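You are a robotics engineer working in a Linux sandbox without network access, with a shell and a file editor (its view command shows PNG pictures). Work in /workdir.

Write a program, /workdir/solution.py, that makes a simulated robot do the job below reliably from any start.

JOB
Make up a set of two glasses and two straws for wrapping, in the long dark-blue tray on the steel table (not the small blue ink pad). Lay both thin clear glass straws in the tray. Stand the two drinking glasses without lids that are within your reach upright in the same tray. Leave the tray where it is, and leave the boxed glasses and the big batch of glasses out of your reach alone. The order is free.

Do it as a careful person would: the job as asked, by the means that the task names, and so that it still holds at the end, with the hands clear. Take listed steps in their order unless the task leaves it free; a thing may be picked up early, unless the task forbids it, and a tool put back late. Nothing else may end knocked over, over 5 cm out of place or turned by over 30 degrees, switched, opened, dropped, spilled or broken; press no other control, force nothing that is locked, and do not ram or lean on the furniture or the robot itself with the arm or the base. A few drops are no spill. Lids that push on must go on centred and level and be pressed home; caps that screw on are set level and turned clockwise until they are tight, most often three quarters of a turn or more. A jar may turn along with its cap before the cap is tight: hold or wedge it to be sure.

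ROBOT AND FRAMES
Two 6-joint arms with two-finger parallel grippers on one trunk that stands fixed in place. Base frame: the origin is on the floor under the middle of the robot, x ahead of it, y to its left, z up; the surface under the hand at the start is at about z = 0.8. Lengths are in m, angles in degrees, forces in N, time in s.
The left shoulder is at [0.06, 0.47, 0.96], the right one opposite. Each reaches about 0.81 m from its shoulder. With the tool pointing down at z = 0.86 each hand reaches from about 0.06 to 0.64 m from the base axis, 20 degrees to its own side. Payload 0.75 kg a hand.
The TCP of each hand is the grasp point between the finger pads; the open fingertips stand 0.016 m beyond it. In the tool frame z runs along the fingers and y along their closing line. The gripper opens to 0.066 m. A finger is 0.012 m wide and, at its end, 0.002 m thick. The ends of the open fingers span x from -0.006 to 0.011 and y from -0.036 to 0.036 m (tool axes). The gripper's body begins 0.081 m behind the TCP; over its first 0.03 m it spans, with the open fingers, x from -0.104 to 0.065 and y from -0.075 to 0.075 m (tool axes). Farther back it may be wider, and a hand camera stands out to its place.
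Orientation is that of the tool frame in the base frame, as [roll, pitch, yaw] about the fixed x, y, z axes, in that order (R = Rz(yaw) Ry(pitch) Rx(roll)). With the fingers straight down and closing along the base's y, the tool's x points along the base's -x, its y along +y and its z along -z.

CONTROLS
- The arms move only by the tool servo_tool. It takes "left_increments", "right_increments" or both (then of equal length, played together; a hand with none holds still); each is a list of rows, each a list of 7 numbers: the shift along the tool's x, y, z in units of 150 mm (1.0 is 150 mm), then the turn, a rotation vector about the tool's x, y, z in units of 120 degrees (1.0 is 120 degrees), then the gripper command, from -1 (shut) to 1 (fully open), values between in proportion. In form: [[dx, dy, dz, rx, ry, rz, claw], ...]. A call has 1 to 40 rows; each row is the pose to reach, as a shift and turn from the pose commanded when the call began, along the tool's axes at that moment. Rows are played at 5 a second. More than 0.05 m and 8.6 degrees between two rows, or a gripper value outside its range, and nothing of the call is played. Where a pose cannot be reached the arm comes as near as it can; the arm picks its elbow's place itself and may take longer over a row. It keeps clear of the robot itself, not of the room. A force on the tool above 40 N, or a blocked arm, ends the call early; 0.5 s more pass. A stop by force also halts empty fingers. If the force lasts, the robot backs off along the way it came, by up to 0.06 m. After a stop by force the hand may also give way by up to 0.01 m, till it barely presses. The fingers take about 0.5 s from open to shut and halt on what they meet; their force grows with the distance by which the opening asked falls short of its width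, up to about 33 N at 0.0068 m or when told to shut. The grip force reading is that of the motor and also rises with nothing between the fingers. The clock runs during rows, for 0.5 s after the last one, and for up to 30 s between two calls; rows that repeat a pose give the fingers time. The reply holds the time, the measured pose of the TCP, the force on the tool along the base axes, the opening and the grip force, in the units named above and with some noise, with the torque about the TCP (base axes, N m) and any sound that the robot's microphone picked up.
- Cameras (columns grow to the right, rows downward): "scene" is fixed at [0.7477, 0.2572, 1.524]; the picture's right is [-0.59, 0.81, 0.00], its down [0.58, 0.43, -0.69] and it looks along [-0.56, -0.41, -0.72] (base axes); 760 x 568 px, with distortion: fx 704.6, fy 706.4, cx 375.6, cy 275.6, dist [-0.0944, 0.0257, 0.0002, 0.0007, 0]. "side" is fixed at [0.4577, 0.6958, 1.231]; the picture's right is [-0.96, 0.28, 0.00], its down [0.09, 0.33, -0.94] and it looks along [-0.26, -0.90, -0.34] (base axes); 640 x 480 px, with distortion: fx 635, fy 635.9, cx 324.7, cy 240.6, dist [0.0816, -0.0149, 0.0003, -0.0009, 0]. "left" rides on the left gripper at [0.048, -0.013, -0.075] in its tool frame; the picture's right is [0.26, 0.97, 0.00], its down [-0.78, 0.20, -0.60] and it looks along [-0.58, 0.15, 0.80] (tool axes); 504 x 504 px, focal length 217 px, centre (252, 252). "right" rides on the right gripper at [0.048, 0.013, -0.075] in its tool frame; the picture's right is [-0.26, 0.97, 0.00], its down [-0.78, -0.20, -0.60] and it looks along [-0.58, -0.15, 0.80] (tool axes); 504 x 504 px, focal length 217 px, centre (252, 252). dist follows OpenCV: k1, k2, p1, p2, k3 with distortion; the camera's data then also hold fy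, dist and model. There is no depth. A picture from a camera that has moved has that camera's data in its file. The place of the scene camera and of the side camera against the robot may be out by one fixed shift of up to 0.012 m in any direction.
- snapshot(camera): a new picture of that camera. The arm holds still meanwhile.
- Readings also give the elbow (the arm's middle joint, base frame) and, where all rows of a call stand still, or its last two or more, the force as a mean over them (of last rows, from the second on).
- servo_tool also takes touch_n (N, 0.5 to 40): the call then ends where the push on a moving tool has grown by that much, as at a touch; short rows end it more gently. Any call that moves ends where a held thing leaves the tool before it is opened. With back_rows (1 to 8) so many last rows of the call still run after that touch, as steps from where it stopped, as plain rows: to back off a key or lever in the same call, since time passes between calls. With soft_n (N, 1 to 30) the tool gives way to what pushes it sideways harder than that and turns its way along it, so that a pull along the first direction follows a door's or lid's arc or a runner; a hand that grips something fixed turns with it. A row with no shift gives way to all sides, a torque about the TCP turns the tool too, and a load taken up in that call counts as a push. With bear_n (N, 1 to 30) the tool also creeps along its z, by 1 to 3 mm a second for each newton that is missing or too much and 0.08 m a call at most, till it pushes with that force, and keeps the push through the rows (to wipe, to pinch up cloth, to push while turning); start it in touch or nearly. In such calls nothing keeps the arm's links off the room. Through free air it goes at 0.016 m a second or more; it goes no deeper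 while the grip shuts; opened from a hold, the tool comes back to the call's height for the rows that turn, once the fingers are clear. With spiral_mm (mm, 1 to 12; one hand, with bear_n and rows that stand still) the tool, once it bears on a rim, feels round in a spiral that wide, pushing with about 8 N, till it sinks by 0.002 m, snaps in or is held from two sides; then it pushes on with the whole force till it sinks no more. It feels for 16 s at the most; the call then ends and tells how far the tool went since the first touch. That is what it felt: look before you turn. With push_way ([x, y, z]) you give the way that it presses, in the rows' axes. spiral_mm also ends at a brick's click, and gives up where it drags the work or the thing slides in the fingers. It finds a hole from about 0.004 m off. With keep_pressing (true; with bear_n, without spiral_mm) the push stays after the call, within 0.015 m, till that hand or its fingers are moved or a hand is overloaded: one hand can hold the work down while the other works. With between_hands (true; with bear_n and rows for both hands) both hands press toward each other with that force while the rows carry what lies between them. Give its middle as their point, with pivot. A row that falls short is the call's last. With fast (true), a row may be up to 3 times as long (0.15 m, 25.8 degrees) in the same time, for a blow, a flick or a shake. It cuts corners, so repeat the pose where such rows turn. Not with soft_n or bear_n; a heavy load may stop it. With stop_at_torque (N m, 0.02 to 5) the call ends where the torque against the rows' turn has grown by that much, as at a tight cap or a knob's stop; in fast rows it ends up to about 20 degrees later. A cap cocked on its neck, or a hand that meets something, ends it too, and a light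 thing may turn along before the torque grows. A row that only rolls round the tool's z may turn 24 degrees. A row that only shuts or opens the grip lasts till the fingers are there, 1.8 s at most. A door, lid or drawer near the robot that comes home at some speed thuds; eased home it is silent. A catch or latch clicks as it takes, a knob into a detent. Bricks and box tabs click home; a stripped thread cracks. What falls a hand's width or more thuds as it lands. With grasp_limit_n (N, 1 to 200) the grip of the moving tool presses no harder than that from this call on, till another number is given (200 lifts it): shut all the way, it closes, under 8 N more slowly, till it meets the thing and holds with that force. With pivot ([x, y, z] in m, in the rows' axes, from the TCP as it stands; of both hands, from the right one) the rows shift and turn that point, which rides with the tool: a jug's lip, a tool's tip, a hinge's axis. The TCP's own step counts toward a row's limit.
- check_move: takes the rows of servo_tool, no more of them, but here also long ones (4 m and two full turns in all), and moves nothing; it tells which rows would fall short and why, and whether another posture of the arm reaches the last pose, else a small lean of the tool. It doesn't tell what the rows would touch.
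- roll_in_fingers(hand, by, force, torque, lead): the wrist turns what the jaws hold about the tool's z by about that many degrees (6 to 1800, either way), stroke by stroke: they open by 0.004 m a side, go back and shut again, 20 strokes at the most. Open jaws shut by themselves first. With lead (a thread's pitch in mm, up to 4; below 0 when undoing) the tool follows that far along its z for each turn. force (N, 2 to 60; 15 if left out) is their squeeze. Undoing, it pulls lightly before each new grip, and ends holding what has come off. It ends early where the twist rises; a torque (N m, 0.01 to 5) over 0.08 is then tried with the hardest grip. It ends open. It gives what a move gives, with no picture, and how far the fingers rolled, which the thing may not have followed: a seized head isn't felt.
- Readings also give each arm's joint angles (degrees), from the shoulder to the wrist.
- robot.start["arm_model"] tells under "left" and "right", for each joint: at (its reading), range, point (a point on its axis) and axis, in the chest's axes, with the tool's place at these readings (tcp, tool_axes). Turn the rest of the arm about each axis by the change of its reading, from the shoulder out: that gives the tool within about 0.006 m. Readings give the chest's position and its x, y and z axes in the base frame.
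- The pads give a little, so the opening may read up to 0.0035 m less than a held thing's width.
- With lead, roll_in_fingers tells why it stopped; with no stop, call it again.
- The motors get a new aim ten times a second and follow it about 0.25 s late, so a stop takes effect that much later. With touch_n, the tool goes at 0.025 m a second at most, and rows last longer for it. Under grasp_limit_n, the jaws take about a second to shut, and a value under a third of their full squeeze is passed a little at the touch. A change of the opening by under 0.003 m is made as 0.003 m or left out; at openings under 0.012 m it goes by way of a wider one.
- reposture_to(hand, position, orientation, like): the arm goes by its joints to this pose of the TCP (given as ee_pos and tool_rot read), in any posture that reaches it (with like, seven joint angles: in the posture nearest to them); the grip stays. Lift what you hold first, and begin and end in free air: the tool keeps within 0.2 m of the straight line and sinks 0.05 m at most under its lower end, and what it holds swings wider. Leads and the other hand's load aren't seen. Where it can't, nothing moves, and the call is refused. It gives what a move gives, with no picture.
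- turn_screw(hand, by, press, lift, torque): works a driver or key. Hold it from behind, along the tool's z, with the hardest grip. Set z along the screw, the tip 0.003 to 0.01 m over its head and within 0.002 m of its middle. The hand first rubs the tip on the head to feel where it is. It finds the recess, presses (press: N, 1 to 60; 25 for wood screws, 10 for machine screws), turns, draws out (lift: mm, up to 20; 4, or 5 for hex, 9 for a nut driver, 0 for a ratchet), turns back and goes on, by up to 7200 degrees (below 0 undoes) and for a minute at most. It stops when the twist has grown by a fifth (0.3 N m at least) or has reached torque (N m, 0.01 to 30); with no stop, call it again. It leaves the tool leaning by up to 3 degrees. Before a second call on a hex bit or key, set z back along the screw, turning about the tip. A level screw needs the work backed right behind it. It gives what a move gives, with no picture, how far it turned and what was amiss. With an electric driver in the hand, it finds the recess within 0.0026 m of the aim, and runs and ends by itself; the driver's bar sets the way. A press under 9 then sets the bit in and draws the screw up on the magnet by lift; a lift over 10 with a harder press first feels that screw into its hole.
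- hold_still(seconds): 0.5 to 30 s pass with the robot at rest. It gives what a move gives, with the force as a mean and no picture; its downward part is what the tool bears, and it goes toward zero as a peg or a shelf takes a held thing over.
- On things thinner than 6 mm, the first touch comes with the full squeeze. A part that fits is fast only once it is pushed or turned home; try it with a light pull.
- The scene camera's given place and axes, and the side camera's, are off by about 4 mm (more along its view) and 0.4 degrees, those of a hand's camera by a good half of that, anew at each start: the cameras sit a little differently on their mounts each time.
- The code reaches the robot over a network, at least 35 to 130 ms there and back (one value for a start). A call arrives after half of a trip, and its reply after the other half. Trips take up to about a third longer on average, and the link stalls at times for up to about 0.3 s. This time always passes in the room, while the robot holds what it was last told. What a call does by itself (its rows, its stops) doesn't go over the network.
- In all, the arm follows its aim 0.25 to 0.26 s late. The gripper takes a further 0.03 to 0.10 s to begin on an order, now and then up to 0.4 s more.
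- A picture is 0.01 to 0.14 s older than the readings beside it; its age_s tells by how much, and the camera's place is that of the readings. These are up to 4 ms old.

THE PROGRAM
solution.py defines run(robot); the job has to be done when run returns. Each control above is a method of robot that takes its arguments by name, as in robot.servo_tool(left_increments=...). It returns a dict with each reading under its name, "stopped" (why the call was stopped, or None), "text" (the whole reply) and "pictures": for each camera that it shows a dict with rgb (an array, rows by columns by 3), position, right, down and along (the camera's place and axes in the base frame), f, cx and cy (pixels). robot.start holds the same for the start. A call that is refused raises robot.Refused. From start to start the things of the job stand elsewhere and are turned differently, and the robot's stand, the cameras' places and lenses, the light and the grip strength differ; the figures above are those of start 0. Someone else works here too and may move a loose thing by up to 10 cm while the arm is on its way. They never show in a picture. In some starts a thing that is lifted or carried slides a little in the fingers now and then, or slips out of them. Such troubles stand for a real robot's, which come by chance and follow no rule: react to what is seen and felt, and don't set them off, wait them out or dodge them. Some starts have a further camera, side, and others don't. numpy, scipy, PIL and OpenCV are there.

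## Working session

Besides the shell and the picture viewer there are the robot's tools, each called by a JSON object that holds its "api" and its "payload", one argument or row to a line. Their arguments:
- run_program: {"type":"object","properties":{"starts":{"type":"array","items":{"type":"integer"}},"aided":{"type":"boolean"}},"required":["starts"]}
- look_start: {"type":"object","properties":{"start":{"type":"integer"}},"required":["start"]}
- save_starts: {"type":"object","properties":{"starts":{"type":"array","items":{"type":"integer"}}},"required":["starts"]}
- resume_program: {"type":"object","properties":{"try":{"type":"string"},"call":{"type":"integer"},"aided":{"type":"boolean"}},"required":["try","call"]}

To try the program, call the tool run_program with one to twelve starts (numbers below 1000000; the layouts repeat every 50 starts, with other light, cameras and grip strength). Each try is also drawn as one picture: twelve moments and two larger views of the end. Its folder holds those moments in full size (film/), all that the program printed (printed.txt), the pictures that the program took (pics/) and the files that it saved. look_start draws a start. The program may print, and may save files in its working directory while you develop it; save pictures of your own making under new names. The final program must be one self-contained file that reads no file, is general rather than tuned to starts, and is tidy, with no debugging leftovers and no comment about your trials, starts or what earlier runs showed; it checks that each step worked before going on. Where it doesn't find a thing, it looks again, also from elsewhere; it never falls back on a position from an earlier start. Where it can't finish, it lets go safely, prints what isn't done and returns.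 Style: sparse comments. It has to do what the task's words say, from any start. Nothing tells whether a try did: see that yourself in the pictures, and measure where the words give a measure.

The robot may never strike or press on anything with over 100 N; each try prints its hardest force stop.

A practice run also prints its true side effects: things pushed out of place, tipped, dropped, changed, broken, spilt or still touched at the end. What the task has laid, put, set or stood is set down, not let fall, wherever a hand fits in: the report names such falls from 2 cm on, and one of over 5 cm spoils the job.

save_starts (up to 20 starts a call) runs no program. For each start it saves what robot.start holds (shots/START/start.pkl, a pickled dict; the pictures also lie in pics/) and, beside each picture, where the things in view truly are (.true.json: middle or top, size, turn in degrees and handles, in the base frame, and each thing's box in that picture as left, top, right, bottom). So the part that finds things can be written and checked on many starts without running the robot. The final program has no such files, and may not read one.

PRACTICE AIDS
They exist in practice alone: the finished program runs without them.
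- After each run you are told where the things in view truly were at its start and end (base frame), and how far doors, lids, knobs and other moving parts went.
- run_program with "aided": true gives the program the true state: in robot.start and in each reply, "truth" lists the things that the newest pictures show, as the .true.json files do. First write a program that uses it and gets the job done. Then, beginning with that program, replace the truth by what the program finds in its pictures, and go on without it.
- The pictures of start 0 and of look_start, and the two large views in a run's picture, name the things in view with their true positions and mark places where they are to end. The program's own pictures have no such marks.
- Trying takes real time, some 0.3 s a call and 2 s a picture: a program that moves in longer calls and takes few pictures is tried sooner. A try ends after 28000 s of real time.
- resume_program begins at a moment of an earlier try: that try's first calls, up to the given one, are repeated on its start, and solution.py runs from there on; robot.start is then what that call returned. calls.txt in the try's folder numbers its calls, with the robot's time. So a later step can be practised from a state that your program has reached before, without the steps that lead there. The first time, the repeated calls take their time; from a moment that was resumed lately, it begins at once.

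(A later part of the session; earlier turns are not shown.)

```bash
cd /workdir; cat src/m_motion.py src/p_plan.py
```

```text
# ---------------------------------------------------------------- moving the arms

# For each joint: a constant part, and a part per metre that the wrist is out from the shoulder.
FRICTION = np.radians([[0.14, 0.25, 0.32, 0.16, 0.2, 0.16], [0.0, 1.8, 0.26, 0.0, 0.2, 0.0]])
SAG = np.radians([[0.0, 0.14, -0.25, 0.0, 0.0, 0.0], [0.0, -3.25, -0.36, 0.0, 0.0, 0.0]])
TRIM_LIMIT = np.radians([[1.2], [0.4]])
STRETCHED = np.radians(48)


class Trouble(Exception):
    """A step did not work; the things have to be looked at afresh."""


def gap(T0, T1):
    """Distance and angle between two poses."""
    cosine = (np.sum(T0[:3, :3] * T1[:3, :3]) - 1) / 2
    return np.linalg.norm(T1[:3, 3] - T0[:3, 3]), np.arccos(np.clip(cosine, -1, 1))


def posed(stance):
    return pose(stance[:3], pointing_down(*stance[3:]))


def along_path(stances, stride, turn, gently=False):
    """Poses along a path of stances, at most about a stride or a turn apart."""
    steps = np.diff(stances, axis=0)
    spans = np.maximum(np.linalg.norm(steps[:, :3], axis=1) / stride, np.linalg.norm(steps[:, 3:], axis=1) / turn)
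    marks = np.r_[0, np.cumsum(spans + 1e-6)]
    count = np.arange(np.ceil(marks[-1]) + 2 * (gently and marks[-1] > 1))
    pace = np.minimum(np.minimum(count, count[::-1]) + 1, 3 if gently else 1)
    times = np.cumsum(pace) / pace.sum() * marks[-1]
    return [posed(s) for s in np.array([np.interp(times, marks, column) for column in np.transpose(stances)]).T]


class Arm:
    """Moves one hand to true poses, allowing for its joints' offsets, sag and friction."""

    def __init__(self, robot, rig, hand):
        self.robot, self.rig, self.hand, self.chain = robot, rig, hand, rig.chain[hand]
        self.side = 1 if hand == "left" else -1
        self.aperture, self.load = FULL_OPENING, None
        self.take(robot.start)
        self.way, self.trim = np.zeros(6), np.zeros((2, 6))
        self.commanded, self.lost = self.chain.tool(self.q), True

    def take(self, reply):
        self.stopped = reply.get("stopped") or ("out of reach" if "out of reach" in reply["text"] else None)
        self.q = self.chain.joints(read_pose(reply, self.hand))
        self.angles, self.opening = list(reply[self.hand + "_joint angles"]), reply[self.hand + "_opening"]

    @property
    def pose(self):
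        return self.chain.tool(self.q + self.rig.offset[self.hand])

    def joints(self, T):
        return self.chain.joints(T) - self.rig.offset[self.hand]

    def stance(self, T):
        """Position, yaw, pitch and roll, with the yaw inside the wrist's range."""
        yaw, roll, rest = Rotation.from_matrix(T[:3, :3]).as_euler("ZXY")
        turn = self.joints(T)[0]
        return np.r_[T[:3, 3], turn + wrap(yaw - turn), wrap(np.pi - rest), roll]

    def strain(self, T):
        """How awkward a pose is; infinite where the arm can't take it."""
        _, lean, elbow, twist, wrist, roll = np.degrees(self.joints(T))
        if not (lean < 79 and 17 < elbow < 150 and abs(twist) < 110 and 12 < wrist < 122 and abs(roll) < 165):
            return np.inf
        return max(0, 55 - elbow) ** 2 / 200 + max(0, wrist - 108) / 10 + max(0, abs(roll) - 140) / 20

    def aim(self, q):
        """The angles to ask for so that the joints stop at q, coming the way that they are going."""
        out = np.array([1, self.chain.upper * np.sin(q[1]) + self.chain.fore * np.sin(q[1] + q[2])])
        return q + out @ SAG + self.trim[0] + self.way * (out @ FRICTION + self.trim[1])

    def anchor(self):
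        """Rows count from the commanded pose, which is only known roughly at first and after a stop."""
        self.way, self.lost = np.zeros(6), False
        T = self.chain.tool(self.aim(self.q))
        angles = Rotation.from_matrix(T[:3, :3]).as_euler("xyz", degrees=True)
        with contextlib.suppress(self.robot.Refused):
            self.take(self.robot.reposture_to(hand=self.hand, position=T[:3, 3].tolist(),
                                              orientation=angles.tolist(), like=self.angles))
            self.commanded = self.chain.tool(self.q) if self.stopped else T

    def play(self, commands, **options):
        """Sends commanded poses; False where a call ended early."""
        claw = float(np.clip(2 * self.aperture / FULL_OPENING - 1, -1, 1))
        while commands:
            rows, last = [], self.commanded
            while commands and len(rows) < 40:
                distance, angle = gap(last, commands[0])
                parts = np.ceil(max(distance / 0.048, angle / np.radians(8.3)))
                step = np.linalg.inv(last) @ commands[0]
                last = commands.pop(0) if parts <= 1 else last @ nudge(np.r_[step[:3, 3], rotation_vector(step[:3, :3])] / parts)
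                step = np.linalg.inv(self.commanded) @ last
                rows.append(np.r_[step[:3, 3] / 0.15, np.degrees(rotation_vector(step[:3, :3])) / 120, claw].tolist())
            self.take(self.robot.servo_tool(**{self.hand + "_increments": rows}, **options))
            self.commanded = last
            if self.stopped:
                self.commanded, self.lost = self.chain.tool(self.q), True
                return False
        return True

    def trace(self, poses):
        if self.lost:
            self.anchor()
        commands, before = [], self.q
        for T in poses:
            q = before + wrap(self.joints(T) - before)
            self.way = np.clip(self.way + (q - before) / np.radians(0.06), -1, 1)
            commands.append(self.chain.tool(self.aim(q)))
            before = q
        return self.play(commands + commands[-1:])

    def follow(self, *path, speed):
        stances = [self.stance(T) for T in (self.pose, *path)]
        poses = along_path(stances, speed / 5, np.radians(min(6.4, 52 * speed)), gently=True)
        if self.trace(poses):
            return True
        # With the elbow nearly straight, the joints' friction alone can read as too much force.
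        if "force" in self.stopped and self.q[2] < STRETCHED:
            return self.trace(poses[np.argmin([gap(self.pose, T)[0] for T in poses]):])
        return False

    def move(self, *path, speed=0.18):
        """Goes through free air, and learns from what it falls short by."""
        if not self.follow(*path, speed=speed):
            raise Trouble(f"the {self.hand} arm was stopped: {self.stopped}")
        if gap(self.pose, path[-1])[0] > 0.025:
            raise Trouble(f"the {self.hand} arm is held up")
        miss = wrap(self.joints(path[-1]) - self.q) * (np.abs(self.way) == 1)
        self.trim = np.clip(self.trim + [0.45 * miss, 0.2 * miss * self.way], -TRIM_LIMIT, TRIM_LIMIT)

    def settle(self, T, tolerance=0.0015):
        for _ in range(3):
            if gap(self.pose, T)[0] > tolerance:
                self.move(T, speed=0.05)

    def grip(self, aperture, rows=4, **options):
        self.aperture = aperture
        return self.play([self.commanded] * rows, **options)


# ---------------------------------------------------------------- planning

TIP = np.array([0.005, 0.0, 0.016])
BODY = lattice(np.linspace(-0.104, 0.07, 8), np.linspace(-0.075, 0.075, 7), (-0.075, -0.13))
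CRUISE, STRAW_LIFT, GLASS_LIFT = 1.0, 0.034, 0.032
STRAW_LANE, LANE_ROLL = 0.044, np.radians(22)
PINCH_R, PINCH_DEPTH, PINCH_APERTURE = 0.0315, 0.022, 0.03
GLASS_PITCHES = np.radians([10, 15, 20, 25, 30])
SLOTS = np.linspace(-0.068, 0.068, 11)
TOO_RISKY = 25

Glass = namedtuple("Glass", "rim axis")
StrawPlan = namedtuple("StrawPlan", "cost arm straw way along pitch roll aperture lane facing")
GlassPlan = namedtuple("GlassPlan", "cost arm glass spot pitch yaw spot_yaw")


class Block:
    """An upright obstacle. Coming within its margin costs, touching it costs its weight."""

    def __init__(self, frame, half, radius, top, margin, weight):
        self.frame, self.half, self.radius = frame, half, radius
        self.top, self.margin, self.weight = top, margin, weight

    def distance(self, points):
        out = np.abs(within(self.frame, points)[..., :2]) - self.half
        aside = np.linalg.norm(np.maximum(out, 0), axis=-1) + np.minimum(out.max(-1), 0) - self.radius
        above = points[..., 2] - self.top
        return np.hypot(np.maximum(aside, 0), np.maximum(above, 0)) + np.minimum(np.maximum(aside, above), 0)

    def cost(self, points):
        return self.weight * np.maximum(1 - self.distance(points).min(-1) / self.margin, 0) ** 2


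# The robot's own stand, and the sides of the table where other equipment is kept.
SURROUNDINGS = [Block(pose([-0.33, 0, 0]), (0.5, 1), 0, 0.88, 0.02, 25),
                Block(pose([0.62, -0.45, 0]), (0.1, 0.2), 0.04, 1.1, 0.05, 1.5),
                Block(pose([0.42, -0.45, 0]), (0.1, 0.25), 0.01, 0.84, 0.02, 0.5),
                Block(pose([0.45, 0.6, 0]), (0.1, 0.22), 0.01, 0.88, 0.02, 1.5)]


def glass_block(rim):
    return Block(pose(rim), (0, 0), GLASS_R, rim[2], 0.02, 30)


def straw_block(straw):
    top = straw_line(straw)[:, 2].max() + STRAW_R
    return Block(flat_pose(*straw[:2, 3], yaw_of(straw)), (STRAW_HALF, 0), STRAW_R, top, 0.007, 4)


def wall_blocks(tray):
    return [Block(tray @ pose(np.r_[way * (TRAY_HALF - 0.003), 0]), np.abs(way[::-1]) * TRAY_HALF, 0.003,
                  TABLE + TRAY_TOP, 0.004, 1) for way in np.r_[np.eye(2), -np.eye(2)]]


def hand_points(aperture):
    levels = np.array([finger_corners(side, aperture).reshape(3, 4, 3) for side in (-1, 1)])
    shares = np.linspace(0, 1, 5)[:, None, None, None, None]
    return np.r_[BODY, (levels[:, :-1] * (1 - shares) + levels[:, 1:] * shares).reshape(-1, 3)]


def straw_points(straw):
    return carried(straw, lattice(np.linspace(-0.11, 0.11, 15), (-STRAW_R, STRAW_R), (-STRAW_R,)))


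def glass_points(rim):
    return rim + np.array([GLASS_R * heading(a) - h * UP for a in np.arange(16) * np.pi / 8 for h in (0, GLASS_HEIGHT)])


def risks(arm, poses, points, blocks):
    """For each pose, its strain plus how near the forearm and the points on the tool come to the blocks."""
    T = np.array(poses)
    wrist = T[:, :3, 3] - arm.chain.hand * T[:, :3, 2]
    back = unit((arm.chain.shoulder - wrist) * [1, 1, 0]) + 0.2 * UP
    forearm = wrist[:, None] + np.linspace(0, 0.15, 4)[:, None] * back[:, None] - 0.035 * UP
    world = np.concatenate([points @ T[:, :3, :3].transpose(0, 2, 1) + T[:, None, :3, 3], forearm], 1)
    return np.array([arm.strain(one) for one in T]) + sum(block.cost(world) for block in blocks)


def overhead(arm, T):
    """The pose at cruising height above another, drawn in as far as the arm needs."""
    inward = unit((arm.chain.shoulder - T[:3, 3]) * [1, 1, 0])
    options = [shifted(T, max(CRUISE - T[2, 3], 0) * UP + pull * inward) for pull in np.arange(0, 0.16, 0.01)]
    return next((o for o in options if arm.strain(o) < max(arm.strain(T), 1) + 1), options[-1])


def route(arm, start, goal, points, blocks, level):
    """A clear way, over the top or else level: its worst risk and its poses."""
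    first, last = arm.stance(start), arm.stance(goal)
    if level:
        vias = np.array([first + (last - first) * share for share in (1 / 3, 2 / 3)])
    else:
        vias = np.array([arm.stance(overhead(arm, T)) for T in (start, goal)])
    floor = risks(arm, [start, goal], points, blocks).max()

    def rate(vias):
        path = along_path([first, *vias, last], 0.012, np.radians(5))
        values = risks(arm, path, points, blocks)
        return values.max() + 0.02 * values.sum() + 0.03 * len(path), values.max()

    random, (cost, worst) = np.random.default_rng(0), rate(vias)
    spread = np.array([0.05, 0.05, 0, 0.4, 0, 0] if level else [0.03, 0.03, 0.02, 0.2, 0.1, 0])
    for _ in range(150):
        if worst < floor + 1:
            break
        trial = vias + random.normal(size=(random.integers(1, 3), 6)) * spread * random.uniform(0.2, 1.5)
        rating = rate(trial)
        if rating[0] < cost:
            vias, (cost, worst) = trial, rating
    return worst, [posed(via) for via in vias] + [goal]


def reaching(point, R, depth):
    """The tool's pose with a point between the fingers, that deep behind their tips."""
    return pose(point - R @ (TIP - depth * UP), R)


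def straw_grip(straw, along, pitch, roll):
    """The camera faces along the straw's x axis."""
    R = straw[:3, :3] @ pointing_down(0, pitch, roll)
    return reaching(carried(straw, np.array([along, 0, 0])), R, STRAW_R - 0.006 * np.sin(abs(pitch)))


def lifted(straw):
    return flat_pose(*straw[:2, 3], yaw_of(straw), TABLE + STRAW_R + STRAW_LIFT)


def lane_grip(tray, lane, facing, along, pitch):
    """The straw lies along one wall; the fingers lean toward that, so that it gets close."""
    straw = tray @ flat_pose(0, lane * STRAW_LANE, np.pi * (facing < 0), FLOOR + STRAW_R - TABLE)
    return straw_grip(straw, along, pitch, lane * facing * LANE_ROLL)


def showing_grip(tray, plan):
    """The straw is held up over the tray's dark floor, where it shows best."""
    return shifted(lane_grip(tray, 0.3 * plan.lane, plan.facing, plan.along, plan.pitch), STRAW_LIFT * UP)


def carrying(plan):
    """The tool's pose with the straw just lifted, and the straw's points in the tool's frame."""
    straw = lifted(plan.straw @ plan.way)
    grip = straw_grip(straw, plan.along, plan.pitch, plan.roll)
    return grip, within(grip, straw_points(straw))


def plan_straw(arms, tray, straw, lane, blocks):
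    """The best way to take a straw to one side of the tray, or None."""
    plans, walls = [], wall_blocks(tray)
    options = list(itertools.product((np.eye(4), flat_pose(0, 0, np.pi)), np.radians([0, -12, 12, -22, 22])))
    for arm, along, pitch in itertools.product(arms, (-0.05, -0.03, 0, 0.03), np.radians([0, 10, 20, 30])):
        grips = [straw_grip(straw @ way, along, pitch, roll) for way, roll in options]
        picks = []
        for aperture, extra in ((0.032, 0), (0.02, 1)):
            costs = risks(arm, grips, hand_points(aperture), blocks + walls)
            picks += [(cost + extra + 14 * roll ** 2, grip, way, roll, aperture)
                      for cost, grip, (way, roll) in zip(costs, grips, options)]
        picks.sort(key=lambda pick: pick[0])
        for facing in (-1, 1):
            lay, middle = (lane_grip(tray, share * lane, facing, along, pitch) for share in (1, 0.3))
            poses = [lay, shifted(lay, STRAW_LIFT * UP), shifted(middle, STRAW_LIFT * UP)]
            base = risks(arm, poses, hand_points(0.014), blocks).max()
            base += 50 * (along + 0.05) + 12 * (pitch - np.radians(12)) ** 2
            for cost, grip, way, roll, aperture in picks[:6]:
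                cost += base + 0.5 * (arm.stance(lay)[3] - arm.stance(grip)[3]) ** 2
                plans.append(StrawPlan(cost, arm, straw, way, along, pitch, roll, aperture, lane, facing))
    best = None
    for plan in sorted(plans, key=lambda p: p.cost)[:12]:
        if plan.cost < (best.cost if best else TOO_RISKY):
            start, load = carrying(plan)
            worst, _ = route(plan.arm, start, showing_grip(tray, plan), np.r_[hand_points(0.008), load], blocks, True)
            if plan.cost + worst / 2 < (best.cost if best else TOO_RISKY):
                best = plan._replace(cost=plan.cost + worst / 2)
    return best


def glass_grip(arm, rim, yaw, pitch):
    """One finger inside the rim and one outside, with the glass on the arm's own side of the hand."""
    R = pointing_down(yaw, pitch)
    return reaching(rim - arm.side * PINCH_R * R[:, 1] - PINCH_DEPTH / 2 * np.cos(pitch) * UP, R, PINCH_DEPTH / 2)


def glass_grips(arms, rim, blocks):
    """For each arm and pitch, the least risk of working a glass at that place, and the yaw for it."""
    grips = {}
    for arm, pitch in itertools.product(arms, GLASS_PITCHES):
        away = rim - arm.chain.shoulder
        turns = np.radians(np.arange(-75, 76, 15))
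        yaws = np.arctan2(away[1], away[0]) + turns
        poses = [shifted(glass_grip(arm, rim, yaw, pitch), z * UP) for z in (0, GLASS_LIFT) for yaw in yaws]
        costs = risks(arm, poses, hand_points(PINCH_APERTURE), blocks).reshape(2, -1).max(0) + 0.2 * turns ** 2
        grips[arm, pitch] = costs.min(), yaws[costs.argmin()]
    return grips


def plan_transfer(glass, picks, spot, places):
    plans = [GlassPlan(picks[key][0] + places[key][0] + 12 * (key[1] - GLASS_PITCHES[0]) ** 2 + 3,
                       key[0], glass, spot, key[1], picks[key][1], places[key][1]) for key in picks]
    return min(plans, key=lambda plan: plan.cost)


def slots_in(tray, straws):
    """Places for a glass's rim in the tray, midway between the straws, each with its cost."""
    lines = [within(tray, straw_line(straw, 41)) for straw in straws if beyond_tray(tray, straw_line(straw, 9)).min() < 0]
    slots = []
    for x in SLOTS:
        sides = [line[np.abs(line[:, 0] - x).argmin(), 1] for line in lines]
        left, right = (min([side * y for y in sides if side * y > 0], default=STRAW_LANE) for side in (1, -1))
        aside = np.clip((left - right) / 2, -0.008, 0.008)
        overlap = max(GLASS_R + STRAW_R - min(left - aside, right + aside), 0)
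        rim = carried(tray, np.array([x, aside, FLOOR + GLASS_HEIGHT - TABLE]))
        slots.append((rim, (x / SLOTS[-1]) ** 6 + (overlap / 0.004) ** 3))
    return slots


def plan_glasses(arms, slots, loose, standing, spots):
    """The first move of the best way to bring the loose glasses to the slots, by way of a spot if need be."""
    slots, slot_costs = zip(*slots)
    blocks = SURROUNDINGS + [glass_block(glass.rim) for glass in standing]
    at_slots = [glass_grips(arms, rim, blocks) for rim in slots]
    at_spots = [glass_grips(arms, rim, blocks) for rim in spots]
    onward = [[plan_transfer(None, picks, slot, places).cost for picks in at_spots]
              for slot, places in zip(slots, at_slots)]
    moves = []
    for glass in loose:
        picks = glass_grips(arms, glass.rim, blocks + [glass_block(other.rim) for other in loose if other is not glass])
        relays = [plan_transfer(glass, picks, spot, places) for spot, places in zip(spots, at_spots)]
        moves.append([min([plan_transfer(glass, picks, slot, places)]
                          + [relay._replace(cost=relay.cost + rest) for relay, rest in zip(relays, rests)],
                          key=lambda plan: plan.cost) for slot, places, rests in zip(slots, at_slots, onward)])

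    def cost(choice):
        rims = [glass.rim for glass in standing] + [slots[k] for k in choice]
        crowding = sum(glass_block(a).cost(glass_points(b)) for a, b in itertools.combinations(rims, 2))
        return crowding + sum(ways[k].cost + slot_costs[k] for ways, k in zip(moves, choice))

    choice = min(itertools.product(range(len(slots)), repeat=len(loose)), key=cost)
    plans = [ways[k] for ways, k in zip(moves, choice) if ways[k].cost < TOO_RISKY]
    return max(plans, key=lambda plan: plan.spot[0], default=None) if cost(choice) < 2 * TOO_RISKY else None
```

```bash
cd /workdir; cat src/r_job.py
```

```text
# ---------------------------------------------------------------- the job

# Places of the left hand (x, y, z, yaw, pitch, roll) that show the table from many sides; mirrored for the right.
PARK = (0.24, 0.42, 1.1, -35, 0, 0)
SURVEY = ((0.23, 0.26, 1.04, -100, 15, 30), (0.36, 0.13, 1.05, -150, -10, -5), (0.29, 0.18, 1.03, -90, -25, 15),
          (0.21, 0.21, 1.03, -90, -20, 30), (0.34, 0.0, 1.03, -30, 25, 20), (0.36, 0.09, 1.03, 60, -25, -15),
          (0.23, 0.08, 1.05, 70, -20, -25), (0.33, 0.15, 1.03, -20, 0, -30))
ALL_THINGS = Block(np.eye(4), (2, 2), 0, TABLE + GLASS_HEIGHT, 0.03, 30)
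STRAW_SEEN, LAID_SEEN, GLASS_SEEN, TRAY_SEEN = 0.22, 0.09, 0.24, 0.3
STRAW_HOLD, GLASS_HOLD = (0.003, 0.011), (0.0012, 0.012)
STRAW_HOVER, GLASS_HOVER = 0.024 * UP, (PINCH_DEPTH + 0.014) * UP
UPRIGHT = np.radians(4)
ROUNDS, MOVES = 10, 10

Load = namedtuple("Load", "home points")


def mirrored(arm, place):
    x, y, z, yaw, pitch, roll = place
    return posed(np.r_[x, arm.side * y, z, np.radians([arm.side * yaw, pitch, arm.side * roll])])


def without(things, *gone):
    return [thing for thing in things if not any(thing is one for one in gone)]


def same_straw(one, other):
    aside = within(flat_pose(*one[:2, 3], yaw_of(one)), straw_line(other))
    return np.abs(aside[:, 1]).max() < 0.018 and abs(aside[:, 0].mean()) < 0.18


def holding(arm, held, rim, yaw, pitch):
    """The tool's pose that has the held glass upright with its rim at that place."""
    R = pointing_down(yaw, pitch)
    R = leaning(R @ held[:3, 2]).T @ R
    return pose(rim - R @ held[:3, 3], R)


class Job:
    def __init__(self, robot):
        self.robot, self.rig = robot, Rig(robot.start)
        self.arms = [Arm(robot, self.rig, hand) for hand in HANDS]
        self.random = np.random.default_rng(0)
        self.tray, self.front, self.straws, self.glasses, self.missed = None, None, [], [], []

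    # Looking

    def look(self, camera):
        reply = self.robot.snapshot(camera=camera)
        opening = {arm.hand: arm.opening for arm in self.arms}.get(camera)
        return self.rig.view(camera, reply["pictures"][camera], opening)

    def tour(self, vary):
        for arm in self.arms:
            self.park(arm)
        views = [self.look(camera) for camera in self.robot.start["pictures"] if camera not in HANDS]
        for arm in self.arms:
            arm.aperture = FULL_OPENING
            for place in SURVEY:
                changes = self.random.uniform(-1, 1, (8, 6)) * [0.03, 0.04, 0, 15, 5, 5] * vary
                options = [mirrored(arm, place + change) for change in changes]
                self.travel(arm, next((T for T in options if arm.strain(T) < 1), mirrored(arm, place)), [ALL_THINGS])
                views.append(self.look(arm.hand))
            self.park(arm)
        return views

    def survey(self, again):
        views = self.tour(vary=again)
        self.tray = self.locate_tray(views)
        self.front = table_front(work_chart(views, TABLE + STRAW_R))
        self.glasses = self.locate_glasses(views)
        self.straws = self.locate_straws(views, again)

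    def locate_tray(self, views):
        guesses = [guess for guess in (self.tray, find_tray(views)) if guess is not None]
        if not guesses:
            raise Trouble("the tray was not found")
        guess = max(guesses, key=lambda one: self.rig.fit(views, one)[1])
        tray, share = self.rig.fit(views, guess, learn=self.tray is None)
        if share < 1.5 * TRAY_SEEN:
            raise Trouble("the tray was not seen clearly")
        return tray

    def locate_glasses(self, views):
        glasses = []
        for rim, strength in find_glasses(work_chart(views, TABLE + GLASS_HEIGHT + 0.002), 2):
            if strength > GLASS_SEEN:
                seeing = [view for view in views if view.sees(view.project(glass_points(rim))).mean() > 0.7]
                nearest = sorted(seeing or views, key=lambda view: np.linalg.norm(view.eye - rim))[:4]
                glasses.append(self.glass_at(*fit_glass(nearest, rim, UP, (0.006, 0.006, 0.006), 0.15)[:2]))
        return glasses

    def glass_at(self, rim, axis):
        if tilt(axis) > UPRIGHT:
            return Glass(rim, axis)
        return Glass(np.r_[rim[:2], GLASS_HEIGHT + (FLOOR if beyond_tray(self.tray, rim) < 0 else TABLE)], UP)

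    def locate_laid(self, views):
        return [straw for straw, strength in straws_in_tray(views, self.tray)
                if strength > LAID_SEEN and lies_in(self.tray, straw)]

    def locate_straws(self, views, may_lean):
        straws = self.locate_laid(views)
        if len(straws) < 2:
            for view in views:
                hide_walls(view, self.tray)
            found = straws_at(views, self.tray, TABLE + STRAW_R, straws)
            if may_lean:
                lines = straws_at(views, self.tray, TABLE + TRAY_HEIGHT, straws)
                found += [leaning_straw(views, self.tray, line) for line, _ in lines + found]
            for straw, strength in sorted(found, key=lambda one: -one[1]):
                if strength > STRAW_SEEN and not any(same_straw(straw, other) for other in straws):
                    straws.append(straw)
        return straws[:2]

    def tray_from(self, view):
        """The tray as this one picture shows it, which takes out what error is left in the arm."""
        tray, share = self.rig.fit([view], self.tray, reaches=(14, 9, 6, 4, 3))
        seen_from = view.T
        self.rig.place(view)
        tray = view.T @ np.linalg.inv(seen_from) @ tray
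        if share < TRAY_SEEN or gap(tray, self.tray)[0] > 0.015:
            return self.tray
        return flat_pose(*tray[:2, 3], yaw_of(tray), TABLE)

    # How far the job is

    def standing(self):
        return [glass for glass in self.glasses
                if tilt(glass.axis) < UPRIGHT and beyond_tray(self.tray, glass.rim) < 0.008 - GLASS_R]

    def laid(self):
        """The straws in the tray that are out of the way of the glasses yet to come."""
        room = (0.033, 0.028, 0.0)[len(self.standing())]
        return [straw for straw in self.straws if lies_in(self.tray, straw)
                and (self.lane_of(straw) * within(self.tray, straw_line(straw, 7)[1:-1])[:, 1]).min() > room]

    def lane_of(self, straw):
        return 1 if within(self.tray, straw[:3, 3])[1] > 0 else -1

    def done(self):
        return len(self.laid()) == len(self.standing()) == 2

    # Going about

    def blocks(self, *but):
        return (SURROUNDINGS + [glass_block(glass.rim) for glass in without(self.glasses, *but)]
                + [straw_block(straw) for straw in without(self.straws, *but, *self.laid())])

    def travel(self, arm, goal, blocks, speed=0.18):
        points = hand_points(arm.aperture) if arm.load is None else np.r_[hand_points(arm.opening), arm.load.points]
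        worst, path = route(arm, arm.pose, goal, points, blocks, level=arm.load is not None)
        if worst > TOO_RISKY:
            raise Trouble(f"the {arm.hand} arm has no clear way")
        arm.move(*path, speed=speed)

    def over_the_top(self, arm, goal):
        return route(arm, arm.pose, goal, hand_points(arm.aperture), self.blocks(), level=False)[1]

    def park(self, arm):
        goal = mirrored(arm, PARK)
        if gap(arm.pose, goal)[0] > 0.03:
            arm.move(*self.over_the_top(arm, goal))

    def approach(self, arm, goal, aperture):
        self.park(*without(self.arms, arm))
        if arm.pose[2, 3] < CRUISE - 0.05:
            arm.move(self.over_the_top(arm, goal)[0])
        arm.aperture = aperture
        self.travel(arm, goal, self.blocks() + wall_blocks(self.tray))

    def check_hold(self, arm, widths):
        if not widths[0] < arm.opening < widths[1]:
            raise Trouble(f"the {arm.hand} hand does not hold what it should")

    # Straws

    def next_straw(self, *away):
        """The best move of a straw, or None; the glasses in away are taken to be gone."""
        laid = self.laid()
        loose, lanes = without(self.straws, *laid), {-1, 1} - {self.lane_of(straw) for straw in laid}
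        plans = [{lane: plan_straw(self.arms, self.tray, straw, lane, self.blocks(straw, *away)) for lane in lanes}
                 for straw in loose]
        pairings = [[options[lane] for options, lane in zip(plans, order)]
                    for order in itertools.permutations(lanes, len(loose))]
        best = min(pairings, key=lambda pairing: sum(plan.cost if plan else 2 * TOO_RISKY for plan in pairing))
        return min(filter(None, best), key=lambda plan: plan.cost, default=None)

    def confirm_straw(self, arm, straw):
        """The straw as the hand's camera shows it. One that the survey found twice is taken on trust."""
        view = self.look(arm.hand)
        if lies_in(self.tray, straw):
            found, strength, _ = refit_straw([view], straw, (0.01, 0.01), 0.08, FloorChart)
        else:
            hide_walls(view, self.tray)
            found, strength, _ = refit_straw([view], straw, (0.015, 0.01), 0.08)
        if strength > 0.12:
            return found
        if not any(same_straw(straw, other) for other in self.missed):
            self.missed.append(straw)
            raise Trouble("the straw is not where it was")
        return straw

    def pick_straw(self, plan):
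        arm, form = plan.arm, (plan.along, plan.pitch, plan.roll)
        self.approach(arm, shifted(straw_grip(plan.straw @ plan.way, *form), STRAW_HOVER), plan.aperture)
        straw = self.confirm_straw(arm, plan.straw)
        grip = straw_grip(straw @ plan.way, *form)
        arm.settle(shifted(grip, STRAW_HOVER))
        arm.move(shifted(grip, 0.008 * UP), speed=0.05)
        arm.follow(shifted(grip, -(0.004 + 0.005 * abs(plan.roll)) * UP), speed=0.03)
        raised, points = carrying(plan._replace(straw=straw))
        arm.load, self.straws = Load(grip, points), without(self.straws, plan.straw)
        arm.grip(0, 6, grasp_limit_n=15)
        self.check_hold(arm, STRAW_HOLD)
        arm.move(raised, speed=0.06)
        self.check_hold(arm, STRAW_HOLD)

    def held_along(self, views, plan):
        """Where along the straw the fingers really hold it."""
        guess = views[0].tool @ np.linalg.inv(straw_grip(np.eye(4), plan.along, plan.pitch, 0))
        straw, strength, _ = refit_straw(views, guess, (0.035, 0.006), 0.04, FloorChart)
        return plan.along - (within(guess, straw[:3, 3])[0] if strength > LAID_SEEN else 0)

    def lay_straw(self, plan):
        self.pick_straw(plan)
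        arm, showing = plan.arm, showing_grip(self.tray, plan)
        self.travel(arm, showing, self.blocks(), speed=0.1)
        self.check_hold(arm, STRAW_HOLD)
        views = [self.look(arm.hand), self.look("scene")]
        tray = self.tray_from(views[0])
        lay = lane_grip(tray, plan.lane, plan.facing, self.held_along(views, plan), plan.pitch)
        for height, tolerance in ((0.028, 0.003), (0.01, 0.0015)):
            arm.move(shifted(lay, height * UP), speed=0.05)
            arm.settle(shifted(lay, height * UP), tolerance)
        arm.follow(lay, speed=0.03)
        arm.grip(0.014)
        arm.load = None
        clear = shifted(lay, 0.002 * plan.lane * tray[:3, 1] + 0.01 * UP)
        arm.move(clear, speed=0.025)
        arm.move(shifted(lay, 0.03 * UP), shifted(showing, 0.02 * UP), speed=0.06)
        self.confirm_laid(arm)

    def confirm_laid(self, arm):
        views = [self.look(arm.hand), self.look("scene")]
        outside = [straw for straw in self.straws if not lies_in(self.tray, straw)]
        expected = len(self.straws) - len(outside) + 1
        tray, share = self.rig.fit(views, self.tray, reaches=(14, 9, 6, 4, 3))
        if share > TRAY_SEEN:
            self.tray = tray
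        inside = self.locate_laid(views)
        if len(inside) != expected:
            raise Trouble("a straw does not lie in the tray as it should")
        self.straws = inside + outside

    # Glasses

    def free_spots(self):
        """Places for a glass on the bare table between the arms."""
        spots = lattice(np.arange(self.front + 0.06, 0.44, 0.03), np.arange(-0.13, 0.171, 0.03), [TABLE + GLASS_HEIGHT])
        return [spot for spot in spots if beyond_tray(self.tray, spot) > GLASS_R + 0.025
                and all(block.distance(spot * [1, 1, 0]) > GLASS_R + 0.02 for block in self.blocks())]

    def next_glass(self):
        standing = self.standing()
        loose = without(self.glasses, *standing)
        if loose:
            return plan_glasses(self.arms, slots_in(self.tray, self.straws), loose, standing, self.free_spots())

    def make_room(self):
        """The move of a glass that stands in a straw's way, or None."""
        for away in [*itertools.combinations(self.glasses, 1), self.glasses]:
            plan = self.next_straw(*away)
            if plan:
                start, load = carrying(plan)
                stances = [plan.arm.stance(T) for T in (start, showing_grip(self.tray, plan))]
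                swept = np.concatenate([carried(T, np.r_[hand_points(plan.aperture), load] + STRAW_LIFT * UP)
                                        for T in along_path(stances, 0.03, 0.2)])
                moves = []
                for glass, spot in itertools.product(away, self.free_spots()):
                    picks, places = (glass_grips(self.arms, rim, self.blocks(glass)) for rim in (glass.rim, spot))
                    move = plan_transfer(glass, picks, spot, places)
                    moves.append(move._replace(cost=move.cost + min(glass_block(spot).cost(swept), TOO_RISKY / 2)))
                return min((move for move in moves if move.cost < TOO_RISKY), key=lambda m: m.cost, default=None)

    def confirm_glass(self, arm, glass):
        rim, axis, strength = fit_glass([self.look(arm.hand)], glass.rim, glass.axis, (0.012, 0.012, 0.005), 0.12)
        if strength < 0.15:
            raise Trouble("the glass is not where it should be")
        return self.glass_at(rim, axis)

    def held_glass(self, view, guess):
        """The pose of the glass's rim in the hand."""
        rim, axis, strength = fit_glass([view], *(view.tool @ guess)[:3, [3, 2]].T, (0.012, 0.012, 0.025), 0.2)
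        if strength < 0.15:
            raise Trouble("the glass was not seen in the hand")
        return np.linalg.inv(view.tool) @ pose(rim, leaning(axis))

    def pick_glass(self, plan):
        """Lifts the glass; gives where it stood and how it sits in the hand."""
        arm = plan.arm
        self.approach(arm, shifted(glass_grip(arm, plan.glass.rim, plan.yaw, plan.pitch), GLASS_HOVER), PINCH_APERTURE)
        rim = self.confirm_glass(arm, plan.glass).rim
        grip = glass_grip(arm, rim, plan.yaw, plan.pitch)
        arm.settle(shifted(grip, GLASS_HOVER))
        arm.move(grip, speed=0.05)
        arm.settle(grip)
        arm.load, self.glasses = Load(grip, within(grip, glass_points(rim))), without(self.glasses, plan.glass)
        arm.grip(0, 6, grasp_limit_n=200)
        self.check_hold(arm, GLASS_HOLD)
        arm.move(shifted(grip, GLASS_LIFT * UP), speed=0.05)
        return rim, np.linalg.inv(grip) @ pose(rim)

    def move_glass(self, plan):
        arm, spot = plan.arm, plan.spot
        home, held = self.pick_glass(plan)

        def inspect():
            nonlocal held
            self.check_hold(arm, GLASS_HOLD)
            view = self.look(arm.hand)
            held = self.held_glass(view, held)
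            arm.load = Load(holding(arm, held, home, plan.yaw, plan.pitch), carried(held, glass_points(np.zeros(3))))
            return view

        def over(height):
            return holding(arm, held, spot + height * UP, plan.spot_yaw, plan.pitch)

        inspect()
        arm.settle(shifted(arm.load.home, GLASS_LIFT * UP), 0.004)
        self.travel(arm, over(GLASS_LIFT), self.blocks() + wall_blocks(self.tray), speed=0.1)
        for height, next_height in ((GLASS_LIFT, 0.012), (0.012, -0.004)):
            view = inspect()
            if beyond_tray(self.tray, plan.spot) < 0:
                spot = carried(self.tray_from(view), within(self.tray, plan.spot))
            arm.settle(over(height))
            arm.follow(over(next_height), speed=0.035)
        if arm.pose[2, 3] > over(0.005)[2, 3]:
            raise Trouble("the glass does not get down")
        arm.grip(0.026)
        arm.load = None
        self.glasses.append(Glass(spot, UP))
        arm.move(shifted(arm.pose, GLASS_HOVER + 0.004 * UP), speed=0.05)
        self.glasses[-1] = self.confirm_glass(arm, self.glasses[-1])

    # The whole

    def let_go(self, arm):
        """Puts back what the hand still holds, opens it and lifts it clear."""
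        def level_with(T):
            return shifted(arm.pose, (T[2, 3] - arm.pose[2, 3]) * UP)

        if arm.opening > GLASS_HOLD[0]:
            above = shifted(arm.load.home, GLASS_LIFT * UP)
            if gap(level_with(above), above)[0] > 0.01:
                with contextlib.suppress(Trouble):
                    arm.move(level_with(above), speed=0.05)
                    self.travel(arm, above, self.blocks(), speed=0.1)
            arm.follow(shifted(level_with(arm.load.home), -0.002 * UP), speed=0.03)
        arm.grip(0.024)
        arm.load = None
        arm.follow(shifted(arm.pose, 0.045 * UP), speed=0.05)

    def work(self):
        for _ in range(MOVES):
            if self.done():
                return
            plan = (self.next_straw() or self.make_room()) if without(self.straws, *self.laid()) else None
            plan = plan or self.next_glass()
            if plan is None:
                raise Trouble("nothing more can be moved")
            (self.lay_straw if isinstance(plan, StrawPlan) else self.move_glass)(plan)

    def run(self):
        short = 0
        for attempt in range(ROUNDS + 1):
            try:
                self.survey(again=attempt > 0)
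                if self.done():
                    return
                short = short + 1 if len(self.straws) + len(self.glasses) < 4 else 0
                if attempt < ROUNDS and short not in (1, 2):
                    self.work()
            except (Trouble, self.robot.Refused) as trouble:
                print(f"Looking afresh: {trouble}.")
                for arm in self.arms:
                    if arm.load:
                        self.let_go(arm)
        print(f"Not done: {2 - len(self.laid())} straws and {2 - len(self.standing())} glasses are not in the tray.")


def run(robot):
    Job(robot).run()
```

```bash
cd /workdir; cat src/c_calib.py src/d_find.py
```

```text
# ---------------------------------------------------------------- calibration

JOINT_SPREAD = np.radians([1.2, 0.7, 0.7, 3.5, 2.0, 2.5])
MOUNT_SPREAD = np.r_[[0.002] * 3, np.radians([0.3] * 3)]
STAND_SPREAD = np.r_[[0.009] * 3, np.radians([0.5] * 3)]
VIEW_SPREAD = np.r_[[0.0004] * 3, np.radians([0.08] * 3)]


class Rig:
    """What is known of the arms' joint offsets and of how the cameras sit."""

    def __init__(self, start):
        self.chain = {hand: Chain(start, hand) for hand in HANDS}
        self.mount = {hand: np.linalg.inv(read_pose(start, hand)) @ camera_pose(start["pictures"][hand])
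                      for hand in HANDS}
        self.offset = {hand: np.zeros(6) for hand in HANDS}
        self.slip = {name: np.zeros(6) for name in start["pictures"]}

    def view(self, name, picture, opening=FULL_OPENING):
        view = View(name, picture)
        if name in HANDS:
            view.q = self.chain[name].joints(view.given @ np.linalg.inv(self.mount[name]))
            for side in (-1, 1):
                view.hide(finger_corners(side, opening), self.mount[name])
        self.place(view)
        return view

    def camera_on(self, hand):
        return self.mount[hand] @ nudge(self.slip[hand])

    def place(self, view):
        if view.name in HANDS:
            view.tool = self.chain[view.name].tool(view.q + self.offset[view.name])
            view.T = view.tool @ self.camera_on(view.name)
        else:
            view.T = view.given @ nudge(self.slip[view.name])

    def fit(self, views, rough, learn=False, reaches=(24, 20, 14, 9, 6, 4, 3, 3)):
        """Fits the tray, and with learn the rig, to the tray's outline; gives it and the share that agrees."""
        names = list(self.slip)
        known = np.array([*self.offset.values(), *self.slip.values()]) * (not learn)
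        doubt = [JOINT_SPREAD] * 2 + [MOUNT_SPREAD if name in HANDS else STAND_SPREAD for name in names]
        spread = np.r_[0.03, 0.03, 0.3, np.ravel(doubt) * (1 if learn else 1e-6),
                       np.tile(VIEW_SPREAD * (1 if learn else 2), len(views))]
        x = np.zeros(len(spread))
        blocks, columns = x[3:].reshape(-1, 6), np.arange(3, len(x)).reshape(-1, 6)

        def apply():
            self.offset = dict(zip(HANDS, known[:2] + blocks[:2]))
            self.slip = dict(zip(names, known[2:] + blocks[2:len(known)]))
            for view, own in zip(views, blocks[-len(views):]):
                self.place(view)
                view.T = view.T @ nudge(own)
            return rough @ flat_pose(*x[:3])

        tray = apply()
        for reach in reaches:
            matches = [tray_edges(view, tray, reach) for view in views]
            for _ in range(3):
                H, g = np.diag(spread ** -2.0), x / spread ** 2
                agreed = 0
                for view, own, (local, found, normals) in zip(views, columns[-len(views):], matches):
                    miss, rows = edge_rows(view, carried(tray, local), found, normals)
                    agreed += np.sum(np.abs(miss) < 1.2)
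                    used = [np.arange(3), columns[2 + names.index(view.name)], own]
                    moves = [frame_twists(tray)[:, [0, 1, 5]], -frame_twists(view.T), -frame_twists(view.T)]
                    if view.name in HANDS:
                        points, axes, _ = self.chain[view.name].links(view.q + self.offset[view.name])
                        used.append(columns[HANDS.index(view.name)])
                        moves.append(-twists(points, axes))
                    used, J = np.concatenate(used), rows @ np.hstack(moves)
                    weight = (3 / reach) ** 2 / (1 + (miss / (reach / 4)) ** 2) ** 2
                    H[np.ix_(used, used)] += J.T @ (J * weight[:, None])
                    g[used] += J.T @ (weight * miss)
                x -= np.linalg.solve(H, g)
                tray = apply()
        in_sight = sum(v.sees(v.project(carried(tray, tray_outline(within(tray, v.eye))[0]))).sum() for v in views)
        return tray, agreed / (in_sight + 5)


# ---------------------------------------------------------------- straws and glasses

def best_fit(score, candidates, rounds=6):
    """The best of the candidate rows, improved by ever closer trials around the leaders."""
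    random = np.random.default_rng(0)
    for _ in range(rounds):
        values = np.concatenate([score(candidates[k:k + 3000]) for k in range(0, len(candidates), 3000)])
        leaders = candidates[np.argsort(-values)[:24]]
        steps = random.normal(size=(400, len(leaders))) @ (leaders - leaders.mean(0)) / len(leaders) ** 0.5
        candidates = np.r_[leaders, leaders[random.integers(6, size=400)] + steps * random.uniform(0, 1, (400, 1))]
    return leaders[0], values.max()


def lattice(*axes):
    return np.stack(np.meshgrid(*axes, indexing="ij"), -1).reshape(-1, len(axes))


def around(centre, reach, count):
    return centre + np.random.default_rng(0).uniform(-1, 1, (count, len(reach))) * reach


class Chart:
    """The fine lines that several views show on a flat patch, on a grid in the patch's frame."""

    def __init__(self, views, frame, half, step=0.0015):
        self.frame, self.half, self.step = frame, np.array(half), step
        x, y = np.meshgrid(*[np.arange(-h, h, step) for h in half])
        self.points = carried(frame, np.dstack([x, y, 0 * x]))
        self.gather(views)

    def gather(self, views):
        lines, weight, tint, grey, looks = 0, 0, 0, 0, 1e-3
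        for view in views:
            uv = view.project(self.points)
            found, bright = sample_complex(view.lines, uv), sample(view.grey, uv)
            normal = np.stack([np.cos(np.angle(found) / 2), np.sin(np.angle(found) / 2)], -1)
            down, right = (np.sum(np.gradient(uv, axis=k) * normal, -1) * (0.001 / self.step) for k in (0, 1))
            sharp = view.sees(uv) * (bright < 240) * np.minimum(np.hypot(right, down), 1)
            lines = lines - sharp * np.abs(found) * np.exp(2j * np.arctan2(down, right))
            weight, tint = weight + sharp, tint + sharp * sample(view.blue, uv)
            grey, looks = grey + view.sees(uv) * bright, looks + view.sees(uv)
        self.grey = grey / looks
        self.tint = smooth((tint / (weight + 1e-3)).astype(np.float32), 1.5)
        self.known = (weight / (weight + 0.3)).astype(np.float32)
        self.lines = channels(lines / (weight + 0.3))

    def ignore(self, mask):
        self.known[mask] = self.lines[mask] = 0

    @cached_property
    def busy(self):
        """Where stains, crumbs and opaque things change the brightness or the colour."""
        shade = np.abs(gradient(smooth(np.log(self.grey + 10), 1.2)))
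        busy = (shade > 0.045) | (np.abs(gradient(self.tint)) > 0.007)
        return cv2.morphologyEx(busy.astype(np.uint8), cv2.MORPH_CLOSE, np.ones((9, 9), np.uint8)) > 0

    def inside(self, frame, half):
        return (np.abs(within(frame, self.points)[..., :2]) < half).all(-1)

    def evidence(self, spots, directions):
        """How strongly lines run in these directions at these spots (both complex), and how well that is known."""
        uv = (channels(spots) + self.half) / self.step
        return (sample_complex(self.lines, uv) * np.conj(directions) ** 2).real, sample(self.known, uv)

    def straw_profile(self, rows, along, across):
        direction = np.exp(1j * rows[:, 2, None, None])
        spots = (rows[:, 0] + 1j * rows[:, 1])[:, None, None] + direction * (along[:, None] + 1j * np.array(across))
        return self.evidence(spots, direction)

    def straw(self, candidates, limits=np.inf):
        """The likeliest straw (x, y, angle): its pose, the strength of its lines and the share of it in sight."""
        along = np.arange(-0.1225, 0.125, 0.005)
        on = np.abs(along) < STRAW_HALF

        def excess(rows):
            lines, known = self.straw_profile(rows, along, (-0.003, 0, 0.003, -0.011, 0.011))
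            return lines[..., :3].mean(-1) - np.maximum(lines[..., 3:], 0).mean(-1), known[..., 1]

        def score(rows):
            lines, known = excess(rows)
            gain = np.minimum(lines, 0.5) - 0.12 * known
            stray = np.sum((rows / limits) ** 2, 1) * 0.1 + 100 * (np.abs(rows) > limits).any(1)
            return gain[:, on].sum(1) - np.maximum(gain[:, ~on], 0).sum(1) - stray

        if len(candidates) > 3000:
            quick = np.concatenate([self.straw_profile(part, along[on][1::3], (0,))[0].sum((1, 2))
                                    for part in np.array_split(candidates, 20)])
            candidates = candidates[np.argsort(-quick)[:3000]]
        row, _ = best_fit(score, candidates)
        lines, known = (v[0, on] for v in excess(row[None]))
        return self.frame @ flat_pose(*row), lines.sum() / (known.sum() + 3), known.mean()

    def straws(self, count, candidates, limits=np.inf):
        found = []
        for _ in range(count):
            straw, strength, share = self.straw(candidates, limits)
            found.append((straw, strength * min(1, share / 0.5)))
            self.ignore(self.inside(straw, (STRAW_HALF + 0.005, 0.008)))
        return found

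    def ring(self, candidates, radius):
        """The likeliest ring (x, y): its middle and the strength of its lines."""
        spokes = np.exp(2j * np.pi * np.arange(36) / 36)

        def score(rows):
            lines, known = self.evidence((rows @ [1, 1j])[:, None] + radius * spokes, 1j * spokes)
            return lines.sum(1) / (known.sum(1) + 6)

        row, strength = best_fit(score, candidates, 3)
        return carried(self.frame, np.r_[row, 0]), strength


class FloorChart(Chart):
    """Against the tray's dark floor a straw is a pale band; the frame's x has to run roughly along it."""

    def gather(self, views):
        across = np.ones((int(0.0155 / self.step), 1), np.uint8)
        pale, weight = 0, 0
        for view in views:
            uv = view.project(self.points)
            blue, red = smooth(sample(view.blue, uv), 0.7), smooth(np.log(sample(view.rgb[..., 0], uv) + 10), 0.7)
            floor = cv2.morphologyEx((blue > 0.2).astype(np.uint8), cv2.MORPH_CLOSE, across) * view.sees(uv)
            band = np.minimum(2 * cv2.morphologyEx(red, cv2.MORPH_TOPHAT, across),
                              3 * cv2.morphologyEx(blue, cv2.MORPH_BLACKHAT, across))
            pale, weight = pale + floor * np.clip(band - 0.05, 0, 0.5), weight + floor
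        self.known = (weight / (weight + 0.1)).astype(np.float32)
        self.lines = channels(cv2.blur(pale / (weight + 0.1), (5, 1)))


WORK_MIDDLE, WORK_HALF = (0.41, 0.04), (0.26, 0.36)


def work_chart(views, z):
    return Chart(views, flat_pose(*WORK_MIDDLE, 0, z), WORK_HALF)


def table_front(chart):
    rise = np.median(chart.grey[:, 6:] - chart.grey[:, :-6], 0)[:110]
    return chart.points[0, rise.argmax() + 3, 0]


def straw_line(straw, count=2):
    return carried(straw, np.outer(np.linspace(-STRAW_HALF, STRAW_HALF, count), [1, 0, 0]))


def lies_in(tray, straw):
    ends = straw_line(straw)
    return beyond_tray(tray, ends).max() < 0.005 and ends[:, 2].max() < FLOOR + 2 * STRAW_R


def resting(straw, tray):
    """How a straw at this place rests on the table, the tray's floor and its walls."""
    level, marks = flat_pose(*straw[:2, 3], yaw_of(straw)), np.linspace(-STRAW_HALF, STRAW_HALF, 80)
    beyond = beyond_tray(tray, straw_line(level, 80))
    heights = np.select([beyond < 0.001, beyond < 0.007], [FLOOR, TABLE + TRAY_TOP], TABLE) + STRAW_R
    slopes = (heights[40:] - heights[:40, None]) / (marks[40:] - marks[:40, None])
    middles = heights[:40, None] - slopes * marks[:40, None]
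    return level @ pose(middles.max() * UP, rot_y(-np.arctan(slopes.flat[middles.argmax()])))


def refit_straw(views, straw, reach, turn, kind=Chart):
    """A straw near a guess, in the guess's own plane: pose, strength and share in sight."""
    chart = kind(views, straw, (0.13 + reach[0], 0.02 + reach[1] + 0.1 * turn), 0.001)
    return chart.straw(around(0, (*reach, turn), 3000), (*reach, turn))


def straws_in_tray(views, tray):
    """The two likeliest straws on the tray's floor, with their strengths."""
    chart = FloorChart(views, shifted(tray, (FLOOR + STRAW_R - TABLE) * UP), TRAY_HALF + 0.02, 0.001)
    chart.ignore(~chart.inside(tray, TRAY_INNER))
    candidates = lattice(np.arange(-0.05, 0.051, 0.01), np.arange(-0.05, 0.051, 0.004), np.arange(-0.5, 0.51, 0.04))
    return chart.straws(2, candidates, (0.06, 0.06, 0.6))


def straws_at(views, tray, z, known):
    """The likeliest straws at one height, apart from those known."""
    chart = work_chart(views, z)
    chart.ignore((smooth(chart.busy.astype(np.float32), 1.5) > 0.15) & ~chart.inside(tray, TRAY_HALF + 0.01))
    chart.ignore(chart.points[..., 0] < table_front(chart) + 0.005)
    for straw in known:
        chart.ignore(chart.inside(straw, (STRAW_HALF + 0.005, 0.011)))
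    candidates = lattice(*[np.arange(-h + 0.04, h - 0.04, 0.005) for h in chart.half], np.radians(np.arange(0, 180, 4)))
    return chart.straws(2 - len(known), candidates)


def leaning_straw(views, tray, line):
    """The likeliest straw near a line that rests on the tray's wall, with its strength."""
    fits = [(line, 0)]
    for shift in np.arange(-0.1, 0.101, 0.025):
        guess = resting(line @ pose([shift, 0, 0]), tray)
        if guess[2, 3] > FLOOR + 2 * STRAW_R:
            fits.append(refit_straw(views, guess, (0.015, 0.008), 0.06)[:2])
    return max(fits, key=lambda fit: fit[1])


def find_glasses(chart, count):
    """Middles of the likeliest rims, with their strengths."""
    candidates = lattice(*[np.arange(-h + 0.03, h - 0.03, 0.003) for h in chart.half])
    found = []
    for _ in range(count):
        found.append(chart.ring(candidates, RIM_R))
        chart.ignore(np.linalg.norm(chart.points - found[-1][0], axis=-1) < GLASS_R + 0.004)
    return found


def edge_strength(field, uv, normals):
    return (sample_complex(field, uv) * (normals @ [1, -1j]) ** 2).real


def glass_outline(rims, axes, eye):
    """For many glasses at once: points and tangents of the rim and of the outline, and how far that stands out."""
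    rims, axes = rims[:, None], axes[:, None]
    off = eye - rims - np.sum((eye - rims) * axes, -1, keepdims=True) * axes
    near, far = unit(off), np.linalg.norm(off, axis=-1, keepdims=True)
    beside = np.cross(axes, near)

    def spoke(angle):
        return near * np.cos(angle) + beside * np.sin(angle)

    ring = spoke(np.linspace(-np.pi, np.pi, 60, endpoint=False)[:, None])
    grazing = np.arccos(np.minimum(GLASS_R / far, 1))
    foot = spoke(grazing * np.linspace(-1, 1, 12)[:, None])
    depths = np.tile(np.linspace(0.04, 0.135, 7), 2)[:, None]
    sides = spoke(grazing * np.repeat([-1, 1], 7)[:, None])
    body = rims + np.concatenate([GLASS_R * foot - (GLASS_HEIGHT - 0.004) * axes, GLASS_R * sides - depths * axes], 1)
    tangents = np.concatenate([np.cross(axes, foot), axes + 0 * sides], 1)
    return (rims + RIM_R * ring, np.cross(axes, ring)), (body, tangents), np.clip(4 * far[:, 0, 0] / GLASS_R - 4.4, 0, 1)


def fit_glass(views, rim, axis, reach, lean):
    """The glass near a guess: the middle of its rim, its axis and the strength of the rim."""
    tips = np.linalg.svd(axis[None])[2][1:]
    spread = np.r_[reach, lean, lean]

    def outline_score(rows, fields, bead):
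        ring_sum, body_sum, seen = 0, 0, 0
        for view, field in zip(views, fields):
            ring, body, distinct = glass_outline(rim + rows[:, :3], unit(axis + rows[:, 3:] @ tips), view.eye)
            uv, normals = view.across(*ring)
            width = bead * view.focal[0] / np.linalg.norm(ring[0] - view.eye, axis=-1, keepdims=True)
            ring_sum += sum(edge_strength(field, uv + k * width * normals, normals) for k in (-1, 1)).mean(1) / 2
            seen += view.sees(uv).mean(1)
            body_sum += distinct * edge_strength(field, *view.across(*body)).mean(1)
        return (ring_sum + 0.5 * body_sum) / len(views), ring_sum / (seen + 0.1)

    rows = np.r_[around(0, spread, 2500), around(0, spread / 4, 500)]
    for blur, bead, shrink in ((5, 0, (0.003, 0.04)), (2, RIM_BEAD, (0.001, 0.025)), (0.6, RIM_BEAD, (0, 0))):
        fields = [smooth(view.edges, blur) for view in views]
        row, _ = best_fit(lambda r: outline_score(r, fields, bead)[0] - 0.01 * np.sum((r / spread) ** 2, 1), rows)
        rows = around(row, np.minimum(np.repeat(shrink, (3, 2)), spread), 1000)
    return rim + row[:3], unit(axis + row[3:] @ tips), outline_score(row[None], fields, RIM_BEAD)[1][0]
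```

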